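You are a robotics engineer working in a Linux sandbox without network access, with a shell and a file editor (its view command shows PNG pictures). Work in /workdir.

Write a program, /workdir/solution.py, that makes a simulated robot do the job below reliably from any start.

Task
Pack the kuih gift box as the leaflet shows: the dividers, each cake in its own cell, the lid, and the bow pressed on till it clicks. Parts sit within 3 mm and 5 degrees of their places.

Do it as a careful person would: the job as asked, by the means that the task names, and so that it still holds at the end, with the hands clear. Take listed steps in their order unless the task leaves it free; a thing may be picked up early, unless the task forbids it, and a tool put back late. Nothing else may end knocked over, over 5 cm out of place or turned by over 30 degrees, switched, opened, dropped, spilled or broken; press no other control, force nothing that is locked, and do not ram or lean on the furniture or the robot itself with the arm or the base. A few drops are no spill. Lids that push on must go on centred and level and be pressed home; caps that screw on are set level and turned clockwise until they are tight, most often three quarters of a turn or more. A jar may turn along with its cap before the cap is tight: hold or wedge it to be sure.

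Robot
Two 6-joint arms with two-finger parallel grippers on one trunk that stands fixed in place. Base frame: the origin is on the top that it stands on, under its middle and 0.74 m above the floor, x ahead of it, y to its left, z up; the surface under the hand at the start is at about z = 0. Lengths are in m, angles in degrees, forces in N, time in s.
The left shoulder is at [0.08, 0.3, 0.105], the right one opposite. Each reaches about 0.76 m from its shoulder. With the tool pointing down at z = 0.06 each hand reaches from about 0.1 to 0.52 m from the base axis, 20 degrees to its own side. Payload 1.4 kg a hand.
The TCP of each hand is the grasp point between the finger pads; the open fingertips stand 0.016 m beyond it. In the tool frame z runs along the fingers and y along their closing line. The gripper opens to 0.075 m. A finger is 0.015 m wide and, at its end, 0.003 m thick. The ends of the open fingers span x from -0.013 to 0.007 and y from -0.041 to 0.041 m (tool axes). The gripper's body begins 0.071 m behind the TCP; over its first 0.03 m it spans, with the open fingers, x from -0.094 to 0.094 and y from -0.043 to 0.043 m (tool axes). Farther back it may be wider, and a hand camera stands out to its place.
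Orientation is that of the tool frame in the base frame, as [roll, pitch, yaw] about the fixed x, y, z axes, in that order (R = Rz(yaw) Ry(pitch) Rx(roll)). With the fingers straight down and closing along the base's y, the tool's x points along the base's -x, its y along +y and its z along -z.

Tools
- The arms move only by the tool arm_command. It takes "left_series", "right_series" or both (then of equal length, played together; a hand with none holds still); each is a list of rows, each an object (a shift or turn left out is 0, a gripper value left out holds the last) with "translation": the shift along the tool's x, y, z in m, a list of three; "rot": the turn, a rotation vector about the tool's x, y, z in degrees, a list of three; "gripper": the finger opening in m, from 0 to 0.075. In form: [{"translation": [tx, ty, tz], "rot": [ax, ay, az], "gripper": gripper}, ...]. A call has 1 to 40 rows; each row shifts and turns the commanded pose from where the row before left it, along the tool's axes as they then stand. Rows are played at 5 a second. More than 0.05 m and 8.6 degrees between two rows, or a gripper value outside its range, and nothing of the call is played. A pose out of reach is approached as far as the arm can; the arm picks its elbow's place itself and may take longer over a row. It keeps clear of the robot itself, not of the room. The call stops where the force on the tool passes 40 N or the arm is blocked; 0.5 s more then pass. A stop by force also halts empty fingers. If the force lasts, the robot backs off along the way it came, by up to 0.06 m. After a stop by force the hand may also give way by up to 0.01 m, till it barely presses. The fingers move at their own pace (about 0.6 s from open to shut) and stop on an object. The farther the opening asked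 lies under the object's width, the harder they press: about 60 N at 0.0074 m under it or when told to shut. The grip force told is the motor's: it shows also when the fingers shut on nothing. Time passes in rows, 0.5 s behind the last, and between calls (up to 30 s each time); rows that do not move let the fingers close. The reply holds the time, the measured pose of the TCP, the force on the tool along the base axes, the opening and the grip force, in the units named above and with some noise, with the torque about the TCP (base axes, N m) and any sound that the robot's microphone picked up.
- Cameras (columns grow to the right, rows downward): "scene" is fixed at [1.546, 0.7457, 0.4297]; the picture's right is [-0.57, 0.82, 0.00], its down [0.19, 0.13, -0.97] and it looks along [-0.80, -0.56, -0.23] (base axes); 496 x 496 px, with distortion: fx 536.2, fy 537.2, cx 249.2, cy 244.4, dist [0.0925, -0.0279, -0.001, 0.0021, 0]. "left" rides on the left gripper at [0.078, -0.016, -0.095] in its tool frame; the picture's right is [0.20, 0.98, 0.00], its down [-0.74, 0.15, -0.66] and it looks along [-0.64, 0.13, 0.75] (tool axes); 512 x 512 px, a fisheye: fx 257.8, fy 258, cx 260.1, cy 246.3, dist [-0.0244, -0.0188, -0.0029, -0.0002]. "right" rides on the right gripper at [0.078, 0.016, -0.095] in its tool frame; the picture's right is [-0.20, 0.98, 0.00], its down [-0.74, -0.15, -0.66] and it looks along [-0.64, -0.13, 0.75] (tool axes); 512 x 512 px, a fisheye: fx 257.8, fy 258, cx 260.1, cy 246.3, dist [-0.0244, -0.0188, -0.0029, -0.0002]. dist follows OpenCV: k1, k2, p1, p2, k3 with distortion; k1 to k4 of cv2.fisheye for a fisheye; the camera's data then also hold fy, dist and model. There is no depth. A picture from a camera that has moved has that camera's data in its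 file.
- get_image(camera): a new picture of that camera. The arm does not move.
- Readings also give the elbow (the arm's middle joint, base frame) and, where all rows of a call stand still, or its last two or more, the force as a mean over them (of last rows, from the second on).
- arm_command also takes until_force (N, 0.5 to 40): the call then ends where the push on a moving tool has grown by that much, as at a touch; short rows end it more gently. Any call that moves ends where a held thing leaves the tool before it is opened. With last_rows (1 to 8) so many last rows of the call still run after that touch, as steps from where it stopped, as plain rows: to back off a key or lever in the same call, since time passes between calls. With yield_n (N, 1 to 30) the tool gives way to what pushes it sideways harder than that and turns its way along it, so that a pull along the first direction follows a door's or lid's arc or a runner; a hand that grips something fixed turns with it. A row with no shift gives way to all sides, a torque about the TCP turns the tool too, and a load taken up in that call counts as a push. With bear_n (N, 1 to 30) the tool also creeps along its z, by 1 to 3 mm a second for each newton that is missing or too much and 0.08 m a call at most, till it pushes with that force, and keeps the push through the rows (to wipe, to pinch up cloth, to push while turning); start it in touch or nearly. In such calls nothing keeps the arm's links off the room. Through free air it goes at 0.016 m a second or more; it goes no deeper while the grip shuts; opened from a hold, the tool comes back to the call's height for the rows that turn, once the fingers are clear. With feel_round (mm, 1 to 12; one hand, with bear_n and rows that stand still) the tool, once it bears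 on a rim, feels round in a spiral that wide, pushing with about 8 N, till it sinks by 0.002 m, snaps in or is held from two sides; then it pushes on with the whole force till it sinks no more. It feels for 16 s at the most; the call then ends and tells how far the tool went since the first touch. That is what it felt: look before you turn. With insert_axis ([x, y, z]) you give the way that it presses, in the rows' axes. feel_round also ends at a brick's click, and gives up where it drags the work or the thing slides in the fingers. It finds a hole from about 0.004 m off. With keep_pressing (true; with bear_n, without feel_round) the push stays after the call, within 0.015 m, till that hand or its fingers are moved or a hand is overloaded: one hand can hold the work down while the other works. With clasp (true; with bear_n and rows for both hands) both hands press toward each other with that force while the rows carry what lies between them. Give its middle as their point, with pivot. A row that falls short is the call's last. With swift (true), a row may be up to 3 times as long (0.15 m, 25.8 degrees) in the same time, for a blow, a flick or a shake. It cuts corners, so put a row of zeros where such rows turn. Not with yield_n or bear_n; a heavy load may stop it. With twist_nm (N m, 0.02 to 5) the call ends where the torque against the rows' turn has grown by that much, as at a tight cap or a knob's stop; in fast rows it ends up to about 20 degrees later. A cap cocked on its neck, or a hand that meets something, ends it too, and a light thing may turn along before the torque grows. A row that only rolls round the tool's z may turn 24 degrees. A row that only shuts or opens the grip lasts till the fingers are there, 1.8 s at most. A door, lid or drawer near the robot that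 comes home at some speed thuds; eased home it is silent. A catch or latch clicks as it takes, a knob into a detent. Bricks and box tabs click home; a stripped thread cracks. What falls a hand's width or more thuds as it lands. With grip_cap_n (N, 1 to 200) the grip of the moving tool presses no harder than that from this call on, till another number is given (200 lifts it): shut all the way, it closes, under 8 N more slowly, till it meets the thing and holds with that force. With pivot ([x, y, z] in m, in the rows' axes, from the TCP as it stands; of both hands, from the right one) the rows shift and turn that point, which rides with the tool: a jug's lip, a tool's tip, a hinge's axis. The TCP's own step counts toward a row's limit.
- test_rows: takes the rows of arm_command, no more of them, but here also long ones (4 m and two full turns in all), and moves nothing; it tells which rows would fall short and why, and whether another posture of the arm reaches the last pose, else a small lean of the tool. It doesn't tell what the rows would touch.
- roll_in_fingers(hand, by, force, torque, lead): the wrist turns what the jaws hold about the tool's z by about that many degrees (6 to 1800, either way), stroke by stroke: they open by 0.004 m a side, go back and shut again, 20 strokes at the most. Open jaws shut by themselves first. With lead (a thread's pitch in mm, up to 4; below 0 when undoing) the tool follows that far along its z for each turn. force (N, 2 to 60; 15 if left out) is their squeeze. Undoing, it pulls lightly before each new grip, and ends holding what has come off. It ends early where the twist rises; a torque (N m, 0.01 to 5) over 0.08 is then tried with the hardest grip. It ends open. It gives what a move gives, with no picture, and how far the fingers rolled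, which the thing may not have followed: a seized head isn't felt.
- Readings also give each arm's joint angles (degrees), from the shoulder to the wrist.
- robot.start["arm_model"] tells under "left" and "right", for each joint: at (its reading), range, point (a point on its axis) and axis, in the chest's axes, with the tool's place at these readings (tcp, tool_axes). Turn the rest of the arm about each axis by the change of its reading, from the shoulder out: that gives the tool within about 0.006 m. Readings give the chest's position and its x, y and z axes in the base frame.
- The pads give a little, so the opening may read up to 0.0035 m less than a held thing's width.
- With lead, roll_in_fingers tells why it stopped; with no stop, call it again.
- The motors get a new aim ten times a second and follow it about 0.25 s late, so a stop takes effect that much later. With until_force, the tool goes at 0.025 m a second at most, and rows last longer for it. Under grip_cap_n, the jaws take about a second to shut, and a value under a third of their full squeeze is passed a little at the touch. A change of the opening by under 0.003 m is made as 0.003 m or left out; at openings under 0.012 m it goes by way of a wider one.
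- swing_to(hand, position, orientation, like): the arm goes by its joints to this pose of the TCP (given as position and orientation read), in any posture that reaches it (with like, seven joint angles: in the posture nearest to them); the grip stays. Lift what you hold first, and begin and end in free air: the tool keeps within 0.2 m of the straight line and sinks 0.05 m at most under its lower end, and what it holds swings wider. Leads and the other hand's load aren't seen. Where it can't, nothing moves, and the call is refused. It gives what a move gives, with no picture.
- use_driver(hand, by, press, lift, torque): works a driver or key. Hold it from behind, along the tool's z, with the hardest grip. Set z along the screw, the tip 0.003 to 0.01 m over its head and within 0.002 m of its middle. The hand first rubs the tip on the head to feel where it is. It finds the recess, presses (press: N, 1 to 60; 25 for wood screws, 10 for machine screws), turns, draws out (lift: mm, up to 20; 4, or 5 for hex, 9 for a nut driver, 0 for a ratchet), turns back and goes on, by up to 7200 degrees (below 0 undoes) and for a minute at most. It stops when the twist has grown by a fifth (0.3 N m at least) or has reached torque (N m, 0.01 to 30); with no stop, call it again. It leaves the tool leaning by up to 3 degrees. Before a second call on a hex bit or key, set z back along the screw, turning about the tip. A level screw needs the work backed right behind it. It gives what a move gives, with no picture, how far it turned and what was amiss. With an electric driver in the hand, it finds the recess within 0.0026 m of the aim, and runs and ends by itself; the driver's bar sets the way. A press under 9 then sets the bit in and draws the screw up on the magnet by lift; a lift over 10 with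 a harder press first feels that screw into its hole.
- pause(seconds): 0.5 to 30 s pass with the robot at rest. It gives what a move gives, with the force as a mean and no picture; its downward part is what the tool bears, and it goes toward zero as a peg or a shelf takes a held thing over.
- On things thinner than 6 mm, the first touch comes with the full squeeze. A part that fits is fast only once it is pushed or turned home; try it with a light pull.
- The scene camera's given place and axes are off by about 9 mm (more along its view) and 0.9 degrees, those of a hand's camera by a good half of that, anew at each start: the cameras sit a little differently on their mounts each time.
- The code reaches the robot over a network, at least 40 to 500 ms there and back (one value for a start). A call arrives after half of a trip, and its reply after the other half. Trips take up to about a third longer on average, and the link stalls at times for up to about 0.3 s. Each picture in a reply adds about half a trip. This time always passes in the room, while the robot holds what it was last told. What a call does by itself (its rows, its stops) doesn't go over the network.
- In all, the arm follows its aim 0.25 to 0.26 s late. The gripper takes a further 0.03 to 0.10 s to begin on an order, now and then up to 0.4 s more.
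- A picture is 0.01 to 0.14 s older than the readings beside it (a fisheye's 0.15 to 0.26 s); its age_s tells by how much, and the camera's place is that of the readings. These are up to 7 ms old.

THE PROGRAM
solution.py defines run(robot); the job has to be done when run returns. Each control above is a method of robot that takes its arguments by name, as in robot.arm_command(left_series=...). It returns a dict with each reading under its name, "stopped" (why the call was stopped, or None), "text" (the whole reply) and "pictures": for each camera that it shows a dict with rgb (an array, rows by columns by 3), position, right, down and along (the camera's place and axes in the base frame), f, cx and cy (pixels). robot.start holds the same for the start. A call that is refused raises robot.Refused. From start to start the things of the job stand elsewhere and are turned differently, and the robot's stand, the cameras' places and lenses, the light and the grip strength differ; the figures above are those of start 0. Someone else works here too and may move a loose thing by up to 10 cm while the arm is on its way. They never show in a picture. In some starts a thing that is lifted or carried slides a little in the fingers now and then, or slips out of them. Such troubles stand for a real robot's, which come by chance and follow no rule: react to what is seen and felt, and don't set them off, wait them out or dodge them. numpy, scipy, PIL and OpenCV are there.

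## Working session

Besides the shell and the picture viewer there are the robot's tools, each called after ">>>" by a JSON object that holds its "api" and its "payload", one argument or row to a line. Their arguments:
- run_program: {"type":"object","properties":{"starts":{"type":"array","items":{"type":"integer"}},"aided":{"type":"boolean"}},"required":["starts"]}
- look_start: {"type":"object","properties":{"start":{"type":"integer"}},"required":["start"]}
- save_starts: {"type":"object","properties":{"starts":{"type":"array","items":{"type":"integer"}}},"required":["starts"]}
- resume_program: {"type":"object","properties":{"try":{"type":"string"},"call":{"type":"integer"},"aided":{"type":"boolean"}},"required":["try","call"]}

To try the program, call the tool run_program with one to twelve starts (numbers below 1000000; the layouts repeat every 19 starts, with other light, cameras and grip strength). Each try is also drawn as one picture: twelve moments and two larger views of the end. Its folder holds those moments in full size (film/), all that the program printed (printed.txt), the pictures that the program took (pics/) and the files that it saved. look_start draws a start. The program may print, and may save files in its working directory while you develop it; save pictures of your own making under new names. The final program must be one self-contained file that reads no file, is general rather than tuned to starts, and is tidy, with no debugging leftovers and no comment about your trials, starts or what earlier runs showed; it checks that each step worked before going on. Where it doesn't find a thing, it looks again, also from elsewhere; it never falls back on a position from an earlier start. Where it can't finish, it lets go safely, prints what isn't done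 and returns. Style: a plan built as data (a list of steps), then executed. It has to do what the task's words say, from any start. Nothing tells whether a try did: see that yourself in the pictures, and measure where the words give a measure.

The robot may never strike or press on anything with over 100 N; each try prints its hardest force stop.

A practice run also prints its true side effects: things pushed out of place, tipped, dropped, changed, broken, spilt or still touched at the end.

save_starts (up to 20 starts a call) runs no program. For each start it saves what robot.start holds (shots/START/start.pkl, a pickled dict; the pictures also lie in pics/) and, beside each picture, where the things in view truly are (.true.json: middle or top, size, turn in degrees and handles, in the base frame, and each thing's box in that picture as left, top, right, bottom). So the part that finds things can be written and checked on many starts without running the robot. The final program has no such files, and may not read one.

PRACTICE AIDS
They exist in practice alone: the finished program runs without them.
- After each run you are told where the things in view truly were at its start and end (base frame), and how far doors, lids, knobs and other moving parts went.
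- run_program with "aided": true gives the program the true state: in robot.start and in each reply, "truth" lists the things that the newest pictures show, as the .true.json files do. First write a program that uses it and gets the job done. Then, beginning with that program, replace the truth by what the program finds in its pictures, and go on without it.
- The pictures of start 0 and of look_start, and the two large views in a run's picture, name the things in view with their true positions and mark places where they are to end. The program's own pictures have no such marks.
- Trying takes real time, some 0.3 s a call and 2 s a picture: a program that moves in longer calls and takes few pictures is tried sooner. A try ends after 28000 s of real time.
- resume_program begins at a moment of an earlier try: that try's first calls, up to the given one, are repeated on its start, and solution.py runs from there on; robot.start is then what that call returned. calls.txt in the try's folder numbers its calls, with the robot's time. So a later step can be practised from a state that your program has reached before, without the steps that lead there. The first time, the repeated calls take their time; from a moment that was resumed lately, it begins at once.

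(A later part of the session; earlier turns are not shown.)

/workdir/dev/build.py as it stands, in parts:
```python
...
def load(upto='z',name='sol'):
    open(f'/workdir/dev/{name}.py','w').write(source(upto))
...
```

```bash
cd /workdir && cat dev/src/e_eye.py dev/off.py dev/data.py dev/det1.py dev/k2.py dev/build.py
```

```text
class Thing(Node):
    def __init__(self, belief, kind, pose, sigma):
        super().__init__(belief, None, pose, sigma)
        self.kind, self.shape = kind, SHAPES[kind]


GROUND = Shape([('table', brick((-1500, 1500), (-1500, 1500), (-10, 0)))])
WOBBLE = spread(.6, .6, .6, .15, .15, .15)      # what the arm's model leaves unexplained in a new posture
BLUR = spread(.25, .25, .25, .12, .12, .12)     # what a match gets wrong however clear the picture is
NUDGE = spread(3, 3, .3, .1, .1, 3)             # how far a resting thing may have been pushed unnoticed


class Eye:
    """One hand's tool and camera as nodes of the filter."""

    def __init__(self, belief, side, start):
        self.belief, self.side = belief, side
        self.chain = Chain(start['arm_model'][side], np.round(start['chest position'], 3))
        picture = start['pictures'][side]
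        axes = np.array([picture['right'], picture['down'], picture['along']]).T
        read = self.told(start)
        self.flange = Flange(belief, self.chain, self.chain.joints(read))
        self.tool = Node(belief, self.flange, np.eye(4), WOBBLE)
        mount = inv(read) @ frame(picture['position'], Rotation.from_matrix(axes).as_matrix())
        self.camera = Node(belief, self.tool, mount, spread(3.5, 3.5, 3.5, .5, .5, .5))
        self.opening, self.balance, self.view = start[side + '_width'], PALETTE[0], None

    def told(self, reply):
        turn = Rotation.from_euler('xyz', reply[self.side + '_orientation'], degrees=True)
        return frame(reply[self.side + '_position'], turn.as_matrix())

    def moved(self, q):
        """Takes in new motor angles: the gears' play changes sides and the unexplained error fades."""
        flange, change = self.flange, q - self.flange.q
        flange.q, flange.lash = q, np.clip(flange.lash - change[0], -flange.LASH, flange.LASH)
        keep = np.exp(-norm(change) / .6)
        self.tool.local = twist(keep * untwist(self.tool.local))
        self.belief.loosen(self.tool, WOBBLE * np.sqrt(1 - keep ** 2), keep)

    def take(self, picture, empty):
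        """Makes a picture the current view; empty fingers in it tell how the camera sits."""
        self.view = View(picture, self.camera.pose, self.balance)
        self.balance, hand = self.view.balance, hand_shape(round(self.opening / MM * 2) / 2)
        self.fingers = None
        if empty:
            self.fingers = match = self.match(self.tool, hand, [], spread(.3, .3, .3, .1, .1, .1))
            if match.share > .5:
                self.accept(self.tool, match, spread(.5, .3, .5, .5, .5, .5))
        self.view.cover(hand, inv(self.camera.local))

    def relation(self, node):
        """How a node's pose as the camera sees it depends on the filter's state."""
        return adjoint(inv(node.pose)) @ (node.jacobian() - self.camera.jacobian())

    def scene(self, things):
        seen_from = inv(self.camera.pose)
        return [(GROUND, seen_from)] + [(thing.shape, seen_from @ thing.pose) for thing in things]

    def match(self, node, shape, others, slack):
        J = self.relation(node)
        doubt = J @ self.belief.cover @ J.T + np.diag(slack ** 2)
        return Match(self.view, shape, inv(self.camera.pose) @ node.pose, doubt, self.scene(others))

    def accept(self, node, match, blur=BLUR, slack=None):
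        """Feeds a match to the filter. One that disagrees with it is put down to the thing having moved."""
        J, soften = self.relation(node), np.linalg.inv(np.eye(6) + match.weight * blur ** 2)
        weight, pull = soften @ match.weight, soften @ match.pull
        doubt = J @ self.belief.cover @ J.T
        scaled = np.linalg.solve(np.eye(6) + weight @ doubt, pull)
        rest = match.offset - doubt @ scaled
        match.surprise = scaled @ doubt @ scaled + rest @ weight @ rest
        if slack is not None and match.surprise > 20:
            self.belief.loosen(node, slack)
        self.belief.fuse(J, weight, pull)
import sys,pickle,json,glob,time; sys.path.insert(0,'/workdir/dev')
from sol import *
from data import logs
from mont import mont
np.set_printoptions(precision=2,suppress=True,linewidth=200)
KIND={'gift box':'box','yellow divider':'yellow divider','white divider':'white divider','yellow tapioca cake':'yellow cake','pink layer cake':'pink cake','blue rice cake':'blue cake','green rice cake':'green cake','red bean cake':'red cake','clear lid':'lid','ribbon bow':'bow'}
def tpose(t):return flat(*t['centre'][:2],t['yaw']*DEG,t['foot_top_z'][0])
def truths(L):
    T=[]
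    for x in L:
        for t in x['truth']:
            if not any(u['name']==t['name'] and norm(np.subtract(u['centre'],t['centre']))<.01 for u in T):T.append(t)
    return T
def start_of(s):
    return pickle.load(open(f'/workdir/shots/{s%19}/start.pkl','rb'))
def setup(s,L,sig=spread(.35,.35,.2,.1,.1,.35)):
    B=Belief();st=start_of(s);E={h:Eye(B,h,st) for h in('left','right')};T=truths(L)
    th=[Thing(B,KIND[t['name']],tpose(t),sig) for t in T]
    D=[t for t in th if 'divider' in t.kind];c=np.mean([d.pose[:3,3] for d in D],0);th.append(Thing(B,'rack',flat(*c[:2],yaw_of(D[0].pose)),sig))
    C=[t for t in th if 'cake' in t.kind][:9];c=np.mean([d.pose[:3,3] for d in C],0);th.append(Thing(B,'tray',flat(*c[:2],np.angle(sum(np.exp(1j*yaw_of(d.pose)) for d in C))),spread(2,2,.2,.1,.1,2)))
    return B,E,th
def paint(view,ms,scale=2,gamma=.8,rot=True):
    im=cv2.resize((255*np.clip(view.image[...,::-1]/255.,0,1)**gamma).astype(np.uint8),None,fx=scale,fy=scale,interpolation=cv2.INTER_CUBIC)
    for m,pose in ms:
        if not hasattr(m,'outline'):continue
        for p,r,w in zip(view.project(apply(pose,m.outline.points)),m.miss,m.trust):
            cv2.circle(im,tuple(int(a) for a in np.round(((p+.5)*scale-.5)*16)),14,(255,255,0) if abs(r)<1.2 and w>.3 else (0,0,255),-1,cv2.LINE_AA,4)
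    return im[::-1,::-1].copy() if rot else im
def replay(s,L,each=None):
    B,E,th=setup(s,L);out=[]
    for i,x in enumerate(L):
        e=E[x['hand']];e.moved(e.chain.joints(x['T']));e.opening=x['w'];t0=time.time();e.take(x['pic'],True);ms=[]
        order=sorted(th,key=lambda t:(t.kind!='box',-t.shape.radius/norm(t.pose[:3,3]-e.camera.pose[:3,3])))
        for t in order:
            m=e.match(t,t.shape,[u for u in th if u is not t],NUDGE/3);pose=inv(e.camera.pose)@t.pose@twist(m.offset);m.surprise=-1
            m.ok=m.share>.55 and m.length>60 and t.kind not in('tray','rack')
            m.scene=e.scene([u for u in th if u is not t])
            if m.ok:e.accept(t,m,slack=NUDGE)
            ms.append((t,m,pose))
        out.append(dict(s=s,i=i,tag=x['tag'],view=e.view,ms=ms,fingers=e.fingers,fpose=inv(e.camera.local),dt=time.time()-t0,w=x['w']))
    return B,E,th,out
if __name__=='__main__':
    for s,L in logs():
        if s!=int(sys.argv[1]):continue
        B,E,th,out=replay(s,L)
        for o in out:print(o['i'],o['tag'],'%.1fs f%.2f'%(o['dt'],o['fingers'].share),' '.join('%s%s:%d/%d'%(t.kind[0],t.kind.split()[-1][:2],m.share*100,m.surprise) for t,m,p in o['ms'] if m.length>0))
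        for e in E.values():print(e.flange.errors/DEG,untwist(frame(-e.chain.base)@e.flange.base.pose)/spread(1,1,1,1,1,1))
        mont([paint(o['view'],[(m,p) for t,m,p in o['ms']]+[(o['fingers'],o['fpose'])])[250:] for o in [out[int(k)] for k in sys.argv[2:]]],'/workdir/dev/v.png',2,.9)
import pickle,glob
def logs(pat='009_*'):
    for d in sorted(glob.glob('/workdir/runs/'+pat)):yield int(d.split('start')[-1]),pickle.load(open(d+'/log.pkl','rb'))
from off import *
places=np.array(list(itertools.product(np.arange(-.05,1.0,.006),np.arange(-.7,.7,.006))))
R={}
for s,L in logs():
    B,E,th=setup(s,L);E0={h:Eye(Belief(),h,start_of(s)) for h in E}
    for i,x in enumerate(L):
        if x['tag']!='survey' and i%2:continue
        e=E[x['hand']];e.moved(e.chain.joints(x['T']));e.opening=x['w'];e.take(x['pic'],True);vis={}
        for t in sorted(th,key=lambda t:(t.kind!='box',-t.shape.radius/norm(t.pose[:3,3]-e.camera.pose[:3,3]))):
            m=e.match(t,t.shape,[u for u in th if u is not t],NUDGE/3)
            if m.share>.55 and m.length>60 and t.kind not in('tray','rack'):e.accept(t,m,slack=NUDGE)
            vis[t]=e.view.sees(e.view.project(apply(inv(e.camera.pose)@t.pose,np.concatenate(t.shape.corners)))).mean()>.85
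        for k,look in LOOKS.items():
            if 'divider' in k:continue
            t0=time.time();T=[t for t in th if t.kind==k.replace('full ','')];c=e.view.spot(look,e.camera.pose,e.view.clear,places,6);dt=time.time()-t0
            r=R.setdefault(k,dict(rank=[],err=[],sc=[],false=[],dt=[],yaw=[]));r['dt'].append(dt)
            if k=='leaflet':
                if c:print(s,i,'%.2f'%c[0][1],c[0][0][:2,3],'%.0f'%(yaw_of(c[0][0])/DEG),end=' | ')
                continue
            for t in T:
                if vis[t]:
                    d=[norm((p[:2,3]-t.pose[:2,3])) for p,_ in c];j=np.argmin(d) if d else 9
                    ok=d and d[j]<.022;r['rank'].append(j if ok else 9)
                    if ok:r['err'].append(d[j]);r['sc'].append(c[j][1]);r['yaw'].append(abs(wrap(yaw_of(c[j][0])-yaw_of(t.pose),(look[0] or 1)*DEG))/DEG)
            r['false']+=[sc for p,sc in c if min(norm(p[:2,3]-t.pose[:2,3]) for t in T)>.06]
    print()
for k,r in R.items():
    if k!='leaflet':print('%12s'%k,np.bincount(r['rank'],minlength=10),'err',np.percentile(r['err'],[50,95])*1e3,'yaw',np.percentile(r['yaw'],[50,95]),'score',np.percentile(r['sc'],[5,50]),'false',len(r['false']),np.percentile(r['false']+[0],[50,95]),'dt %.2f'%np.mean(r['dt']))
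print(np.mean(R['leaflet']['dt']))
import numpy as np
from scipy.spatial.transform import Rotation
from vis import frame,inv,apply,twist,untwist,flat,expm,logm,rpy
from kin import to_rpy
def about(axis,a):
    a=np.asarray(a,float);R=np.zeros(a.shape+(3,3));i,j=(axis+1)%3,(axis+2)%3
    R[...,axis,axis]=1;R[...,i,i]=R[...,j,j]=np.cos(a);R[...,j,i]=np.sin(a);R[...,i,j]=-np.sin(a);return R
class Chain:
    def __init__(s,start,hand):
        m=start['arm_model'][hand];J=[0,1,3,4,5,6];P=np.array(m['point'])[J]+[0,0,.105];A=np.array(m['axis'])[J];R=np.array(m['tool_axes']).T;p=np.array(m['tcp'])+[0,0,.105]
        W=P[5]+A[5]*((P[4]-P[5])@A[5])
        s.base=np.r_[P[0,:2],0];s.sh=np.array([np.hypot(*(P[1]-P[0])[:2]),P[1,2]]);s.L=np.linalg.norm([P[2]-P[1],P[3]-P[2],W-P[3]],axis=1);s.tip=R.T@(p-W)
        q=s.ik(frame(p,R))[0];sg=np.sign([A[0,2],1,1,1,A[4]@R[:,0],A[5]@R[:,2]]);s.q0=q
        s.rng=np.sort(q[:,None]+sg[:,None]*np.radians(np.array(m['range'])[J]-np.array(m['at'])[J][:,None]),axis=1)
    def ik(s,T):
        R=T[...,:3,:3];W=T[...,:3,3]-R@s.tip-s.base;a=np.arctan2(W[...,1],W[...,0]);M=about(2,-a)@R
        t=np.arctan2(M[...,0,2],M[...,2,2])%(2*np.pi)
        r=np.hypot(W[...,0],W[...,1])-s.sh[0]-s.L[2]*np.sin(t);z=W[...,2]-s.sh[1]-s.L[2]*np.cos(t)
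        c=(r*r+z*z-s.L[0]**2-s.L[1]**2)/(2*s.L[0]*s.L[1]);e=np.arccos(np.clip(c,-1,1));u=np.arctan2(r,z)-np.arctan2(s.L[1]*np.sin(e),s.L[0]+s.L[1]*np.cos(e))
        return np.stack([a,u,e,t-u-e,-np.arcsin(np.clip(M[...,1,2],-1,1)),np.arctan2(M[...,1,0],M[...,1,1])],-1),c<1
    def links(s,q):
        t=np.cumsum(q[...,1:4],-1);r=s.sh[0]+np.cumsum(s.L*np.sin(t),-1);z=s.sh[1]+np.cumsum(s.L*np.cos(t),-1)
        return s.base+np.stack([r*np.cos(q[...,:1]),r*np.sin(q[...,:1]),z],-1)
    def fk(s,q):
        R=about(2,q[...,0])@about(1,q[...,1:4].sum(-1))@about(0,q[...,4])@about(2,q[...,5]);T=np.zeros(q.shape[:-1]+(4,4))
        T[...,:3,:3]=R;T[...,:3,3]=s.links(q)[...,2,:]+R@s.tip;T[...,3,3]=1;return T
def down(head,tilt=0,roll=0): return about(2,np.radians(head))@about(1,np.radians(180-tilt))@about(2,np.radians(roll))
class Arm:
    def __init__(s,robot,hand):
        s.robot=robot;s.hand=hand;s.k=Chain(robot.start,hand);s.read(robot.start);s.C=s.T.copy();s.qc=s.q.copy();s.log=[]
    def read(s,r):
        h=s.hand;s.r=r;s.T=frame(r[h+'_position'],rpy(r[h+'_orientation']));s.q=s.k.ik(s.T)[0];s.F=np.array(r[h+'_ft_force']);s.w=r[h+'_width']
    def play(s,poses,grip=None,**kw):
        rows=[];q0=s.q;qc0=s.qc
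        for T in poses:
            x=untwist(inv(s.C)@T);row={'translation':x[:3].tolist(),'rot':np.degrees(x[3:]).tolist()}
            if grip is not None:row['gripper']=grip
            rows.append(row);s.C=T
        for i in range(0,len(rows),40):
            r=s.robot.arm_command(**{s.hand+'_series':rows[i:i+40]},**kw);s.read(r)
            if r['stopped']:print('STOP',r['stopped']);break
        s.qc=s.k.ik(s.C)[0];s.log.append(dict(q0=q0,qc0=qc0,q=s.q,qc=s.qc,n=len(rows),F=s.F,t=r['time'],qj=r[s.hand+'_joint angles'],stop=r['stopped']))
        return r
    def goq(s,q,step=.03,hold=0,n=1,**kw):
        while True:
            P=s.k.fk(s.qc+(q-s.qc)*np.linspace(0,1,n+1)[:,None]);d=np.array([untwist(inv(a)@b) for a,b in zip(P,P[1:])])
            if np.linalg.norm(d[:,:3],axis=1).max()<step and np.linalg.norm(d[:,3:],axis=1).max()<np.radians(min(step*250,8.4)):break
            n+=1
        return s.play(list(P[1:])+[P[-1]]*hold,**kw)
    def go(s,p,R,**kw):
        q,ok=s.k.ik(frame(p,R))
        if not ok or (q<s.k.rng[:,0]).any() or (q>s.k.rng[:,1]).any():print('IK?',p,np.degrees(q).round())
        return s.goq(q,**kw)
    def line(s,p,R=None,step=.02,hold=0,**kw):
        R=s.C[:3,:3] if R is None else R;w=logm(R@s.C[:3,:3].T);p=np.array(p,float);p0=s.C[:3,3]
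        n=int(max(np.linalg.norm(p-p0)/step,np.degrees(np.linalg.norm(w))/min(step*250,8)))+1
        P=[frame(p0+(p-p0)*t,expm(w*t)@s.C[:3,:3]) for t in np.linspace(0,1,n+1)[1:]]
        return s.play(P+[P[-1]]*hold,**kw)
import glob,sys
def source(upto='z'):
    return '\n\n'.join(open(f).read().rstrip('\n')+'\n' for f in sorted(glob.glob('/workdir/dev/src/*.py')) if f.split('/')[-1][0]<=upto)
def load(upto='z',name='sol'):
    open(f'/workdir/dev/{name}.py','w').write(source(upto))
if __name__=='__main__':
    load()
    if len(sys.argv)>1:open('/workdir/solution.py','w').write(source() if sys.argv[1]=='final' else open(sys.argv[1]).read())
```

```bash
cd /workdir && cat dev/mont.py dev/leaf1.py dev/col1.py solution.py; ls shots/0 shots/0/pics; python3 -c "
import json;d=json.load(open('shots/0/pics/'+[f for f in __import__('os').listdir('shots/0/pics') if 'scene' in f and 'true' in f][0]));print(json.dumps(d)[:2500])"
```

```text
import sys,cv2,numpy as np
def mont(files,out,cols=3,scale=1.0,crop=None,rot=False):
    ims=[]
    for f in files:
        im=cv2.imread(f) if isinstance(f,str) else f
        if crop: im=im[crop[1]:crop[3],crop[0]:crop[2]]
        if rot: im=im[::-1,::-1]
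        im=cv2.resize(im,None,fx=scale,fy=scale,interpolation=cv2.INTER_CUBIC if scale>1 else cv2.INTER_AREA)
        if isinstance(f,str): cv2.putText(im,f.split('/')[-1][:-4],(3,14),0,.5,(255,255,0),1)
        ims.append(im)
    H=max(i.shape[0] for i in ims);W=max(i.shape[1] for i in ims)
    ims=[np.pad(i,((0,H-i.shape[0]),(0,W-i.shape[1]),(0,0))) for i in ims]
    cols=min(cols,len(ims))
    while len(ims)%cols: ims.append(ims[0]*0)
    cv2.imwrite(out,np.vstack([np.hstack(ims[i:i+cols]) for i in range(0,len(ims),cols)]))
if __name__=='__main__':
    import argparse
    a=argparse.ArgumentParser();a.add_argument('f',nargs='+');a.add_argument('-c',type=int,default=3);a.add_argument('-s',type=float,default=1);a.add_argument('-k',type=int,nargs=4);a.add_argument('-r',action='store_true');a.add_argument('-o',default='/workdir/dev/v.png')
    a=a.parse_args();mont(a.f,a.o,a.c,a.s,a.k,a.r)
from off import *
for s,L in logs():
    if s not in(26,21):continue
    B,E,th,out=replay(s,L)
    for o in out:o['cam']=inv(o['ms'][0][1].scene[0][1])
    pickle.dump([dict(view=o['view'],cam=o['cam']) for o in out[:10]],open(f'/workdir/dev/o{s}.pkl','wb'))
    if s==26:
        o=out[2];v,cam=o['view'],o['cam']
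        ray=lambda X,Y:cam[:3,:3]@v.rays(511-np.array([X/1.8,(Y/.9+250)/2]))
        g=lambda d:cam[:3,3]-d*cam[2,3]/d[2]
        a,b=g(ray(103,316)),g(ray(421,321));u=unit(b-a);d=ray(121,96);c=cam[:3,3]+d*((a-cam[:3,3])@u)/(d@u)
        print(a,b,norm(a-b),'top',c,norm(c-a),norm((c-a)[:2]),'wall',np.cross(u,g(ray(480,238))-a)[2],np.cross(u,g(ray(60,238))-a)[2])
        n=unit(c-a);x=np.arange(-.03,.45,.0005);y=np.arange(.33,-.03,-.0005);P=a+x[None,:,None]*u+y[:,None,None]*n
        ims=[]
        for k in(2,9):
            v=out[k]['view'];im=v.sample(v.image,v.project(apply(inv(out[k]['cam']),P)),cv2.INTER_CUBIC)[...,::-1].clip(0,255).astype(np.uint8).copy()
            for gx in np.arange(0,.45,.05):
                for gy in np.arange(0,.33,.05):cv2.circle(im,(int((gx+.03)/.0005),int((.33-gy)/.0005)),3,(0,0,255),-1)
            ims.append(im)
    else:
        x=np.arange(-.1,1,.0012);y=np.arange(.8,-.8,-.0012);P=np.stack(np.broadcast_arrays(x[:,None][::-1],y[None],0),-1);I=[]
        for k in(4,1):
            v=out[k]['view'];I.append(v.sample(v.image,v.project(apply(inv(out[k]['cam']),P)))[...,::-1].clip(0,255).astype(np.uint8))
            for gx in np.arange(0,1,.1):
                for gy in np.arange(-.8,.8,.1):cv2.circle(I[-1],(int((.8-gy)/.0012),int((1-gx)/.0012)),3,(0,0,255),-1)
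        I=[i[200:,:960] for i in I]
mont(ims+I,'/workdir/dev/v.png',2,.9)
from off import *
C={k:[] for k in STUFF};PX={k:[] for k in STUFF};rng=np.random.default_rng(0)
for s,L in logs():
    B,E,th,out=replay(s,L);sur=[m.surprise for o in out for t,m,p in o['ms'] if m.ok]
    print(s,len(sur),'%.1f %.1f'%(np.mean(np.minimum(sur,30)),np.max(sur)),*[np.r_[e.flange.errors/DEG,(untwist(frame(-e.chain.base)@e.flange.base.pose)/spread(1,1,1,1,1,1))[:5],e.balance].round(2).tolist() for e in E.values()],sep=' ')
    for o in out:
        v=o['view'];px=v.pixels[::2,::2];rays=v.rays(px).reshape(-1,3);scene=[(GROUND,o['ms'][0][1].scene[0][1])]+[(t.shape,p) for t,m,p in o['ms']]
        d,st=first_hit(scene,rays);st=st.reshape(256,256);d=d.reshape(256,256)
        for k,n in enumerate(STUFF):
            M=cv2.erode(((st==k)&(v.clear[::2,::2]>0)&(d<(.35 if n=='table' else .7))).astype(np.uint8),np.ones((2,2)))>0
            if M.sum()>8:c=v.image[::2,::2][M];C[n].append(np.median(c,0));PX[n].append(c[rng.integers(0,len(c),30)])
for n,c in C.items():
    if c:
        c=np.array(c);ch=c/c.mean(1,keepdims=True);print('%7s'%n,len(c),np.median(c,0).round(),'lum',np.percentile(c.mean(1),[5,95]).round(),'chroma sd',ch.std(0))
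pickle.dump({k:np.concatenate(v) for k,v in PX.items() if v},open('/workdir/dev/px.pkl','wb'))
im=np.full((900,900,3),255,np.uint8)
for n,c in PX.items():
    if not c:continue
    c=np.concatenate(c)+8;c=c[rng.integers(0,len(c),900)];u=np.log(c[:,0]/c[:,1]);w=np.log(c[:,2]/c[:,1])
    for a,b in zip(u,w):cv2.circle(im,(int(400+a*240),int(300-b*280)),1,(0,0,0) if n=='card' else tuple(int(x) for x in COLOUR[n][::-1]),-1)
    cv2.putText(im,n,(int(400+np.median(u)*240),int(300-np.median(w)*280)),0,.45,(255,0,0),1)
cv2.imwrite('/workdir/dev/v.png',im)
import sys,pickle
sys.path.insert(0,'/workdir/dev')
from k2 import *
def run(robot):
    A={h:Arm(robot,h) for h in('left','right')};log=[];TR={}
    def shot(a,tag):
        r=robot.get_image(camera=a.hand)
        for t in r['truth']:
            if not any(u['name']==t['name'] and np.linalg.norm(np.subtract(u['centre'],t['centre']))<.01 for u in TR.values()):TR[len(TR)]=t
        log.append(dict(tag=tag,hand=a.hand,pic=r['pictures'][a.hand],q=a.q.copy(),qc=a.qc.copy(),T=a.T,w=a.w,truth=r['truth'],other=[b.q.copy() for b in A.values() if b is not a][0]))
    def polar(a,az,r,z,tilt,roll=0):
        return a.k.ik(frame(a.k.base+[r*np.cos(np.radians(az)),r*np.sin(np.radians(az)),z],down(az,tilt,roll)))[0]
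    for a in A.values():
        az=np.degrees(a.q[0]);a.goq(polar(a,az,.33,.2,15),step=.045);a.goq(polar(a,az,.22,.32,45),step=.045)
    for a,s in zip(A.values(),(-1,1)):
        for az,r,z,t,w in((0,.22,.32,45,.075),(35,.28,.25,22,.05),(65,.27,.25,22,.03),(35,.3,.32,50,.015),(-15 if s<0 else 10,.28,.25,22,.075)):
            a.goq(polar(a,s*az,r,z,t),step=.045,grip=w,hold=1);shot(a,'survey')
        a.goq(polar(a,0,.2,.32,45),step=.045)
    rng=np.random.default_rng(int(robot.start['left_position'][0]*1e5))
    g=lambda n:np.mean([t['centre'] for t in TR.values() if n in t['name']],0)
    for n,cnt in(('divider',4),('cake',3),('lid',3),('bow',3)):
        c=g(n);a=min(A.values(),key=lambda a:np.linalg.norm(a.k.base-c)+(.1 if a.hand=='right' and n!='lid' else 0));d=c-a.k.base;az=np.degrees(np.arctan2(d[1],d[0]));home=a.qc.copy();k=0
        a.goq(polar(a,az,.27,.25,25),step=.045)
        for it in range(4000):
            p=c+[rng.uniform(-.14,.1),rng.uniform(-.1,.1),0];p[2]=rng.uniform(.065,.13)
            R=down(az+rng.uniform(-45,45),rng.uniform(-10,58),rng.uniform(-30,30));q,ok=a.k.ik(frame(p,R))
            if not ok or q[2]<.2 or (q<a.k.rng[:,0]+.05).any() or (q>a.k.rng[:,1]-.05).any():continue
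            cam=p+R@[.078,0,-.095];d=c-cam;dist=np.linalg.norm(d);d/=dist
            if d@R@[-.3,0,.95]<np.cos(np.radians(20)) or dist>.17+it*.0001 or cam[2]<.075:continue
            P=a.k.fk(a.qc+(q-a.qc)*np.linspace(0,1,10)[:,None])
            if P[:,2,3].min()<.064:continue
            if a.hand=='right' and abs(g('cake')[0])<.35 and min(p[1],cam[1],a.k.links(q)[2,1])<c[1]-.03:continue
            a.goq(q,step=.045,hold=1);shot(a,n);k+=1
            if k==cnt:break
        a.goq(polar(a,az,.27,.25,25),step=.045);a.goq(home,step=.045)
    pickle.dump(log,open('log.pkl','wb'))
shots/0:
pics
start.pkl

shots/0/pics:
000_left.json
000_left.png
000_left.true.json
000_right.json
000_right.png
000_right.true.json
000_scene.json
000_scene.png
000_scene.true.json
{"time_s": 0.0, "things": [{"name": "gift box", "centre": [0.498, -0.01, 0.019], "size": [0.186, 0.186, 0.038], "yaw": 57.0, "tilt": 0, "foot_top_z": [0.0, 0.038], "box": [195, 270, 292, 313]}, {"name": "yellow divider", "centre": [0.761, 0.117, 0.017], "size": [0.179, 0.003, 0.022], "yaw": 171.0, "tilt": 0, "foot_top_z": [0.006, 0.028], "box": [180, 319, 248, 355]}, {"name": "yellow divider", "centre": [0.756, 0.085, 0.017], "size": [0.179, 0.003, 0.022], "yaw": 171.0, "tilt": 0, "foot_top_z": [0.006, 0.028], "box": [169, 315, 236, 350]}, {"name": "white divider", "centre": [0.751, 0.054, 0.017], "size": [0.179, 0.003, 0.022], "yaw": 171.0, "tilt": 0, "foot_top_z": [0.006, 0.028], "box": [159, 311, 226, 345]}, {"name": "white divider", "centre": [0.747, 0.022, 0.017], "size": [0.179, 0.003, 0.022], "yaw": 171.0, "tilt": 0, "foot_top_z": [0.006, 0.028], "box": [148, 307, 217, 341]}, {"name": "yellow tapioca cake", "centre": [0.202, 0.043, 0.018], "size": [0.032, 0.032, 0.028], "yaw": 179.0, "tilt": 0, "foot_top_z":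 [0.004, 0.032], "box": [309, 261, 323, 274]}, {"name": "pink layer cake", "centre": [0.263, 0.113, 0.018], "size": [0.032, 0.032, 0.028], "yaw": -174.0, "tilt": 0, "foot_top_z": [0.004, 0.032], "box": [321, 270, 336, 284]}, {"name": "blue rice cake", "centre": [0.136, 0.038, 0.018], "size": [0.032, 0.032, 0.028], "yaw": -178.0, "tilt": 0, "foot_top_z": [0.004, 0.032], "box": [319, 256, 332, 269]}, {"name": "green rice cake", "centre": [0.268, 0.048, 0.018], "size": [0.032, 0.032, 0.028], "yaw": -171.0, "tilt": 0, "foot_top_z": [0.004, 0.032], "box": [299, 266, 314, 280]}, {"name": "red bean cake", "centre": [0.131, 0.104, 0.017], "size": [0.035, 0.035, 0.026], "yaw": -175.0, "tilt": 0, "foot_top_z": [0.004, 0.03], "box": [340, 261, 352, 272]}, {"name": "green rice cake", "centre": [0.272, -0.018, 0.018], "size": [0.032, 0.032, 0.028], "yaw": -179.0, "tilt": 0, "foot_top_z": [0.004, 0.032], "box": [278, 263, 293, 276]}, {"name": "blue rice cake", "centre": [0.141, -0.028, 0.018], "size": [0.032, 0.032, 0.028], "yaw": -172.0, "tilt": 0, "foot_top_z": [0.004, 0.032], "box": [299, 254, 311, 266]}, {"name": "pink layer cake", "centre": [0.197, 0.109, 0.018], "size": [0.032, 0.032, 0.028], "yaw": -176.0, "tilt": 0, "foot_top_z": [0.004, 0.032], "box": [331, 264, 345, 278]}, {"name": "yellow tapioca cake", "centre": [0.207, -0.023, 0.018], "size": [0.032, 0.032, 0.028], "yaw": -180.0, "tilt": 0, "foot_top_z": [0.004, 0.032], "box": [288, 258, 303, 271]
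```

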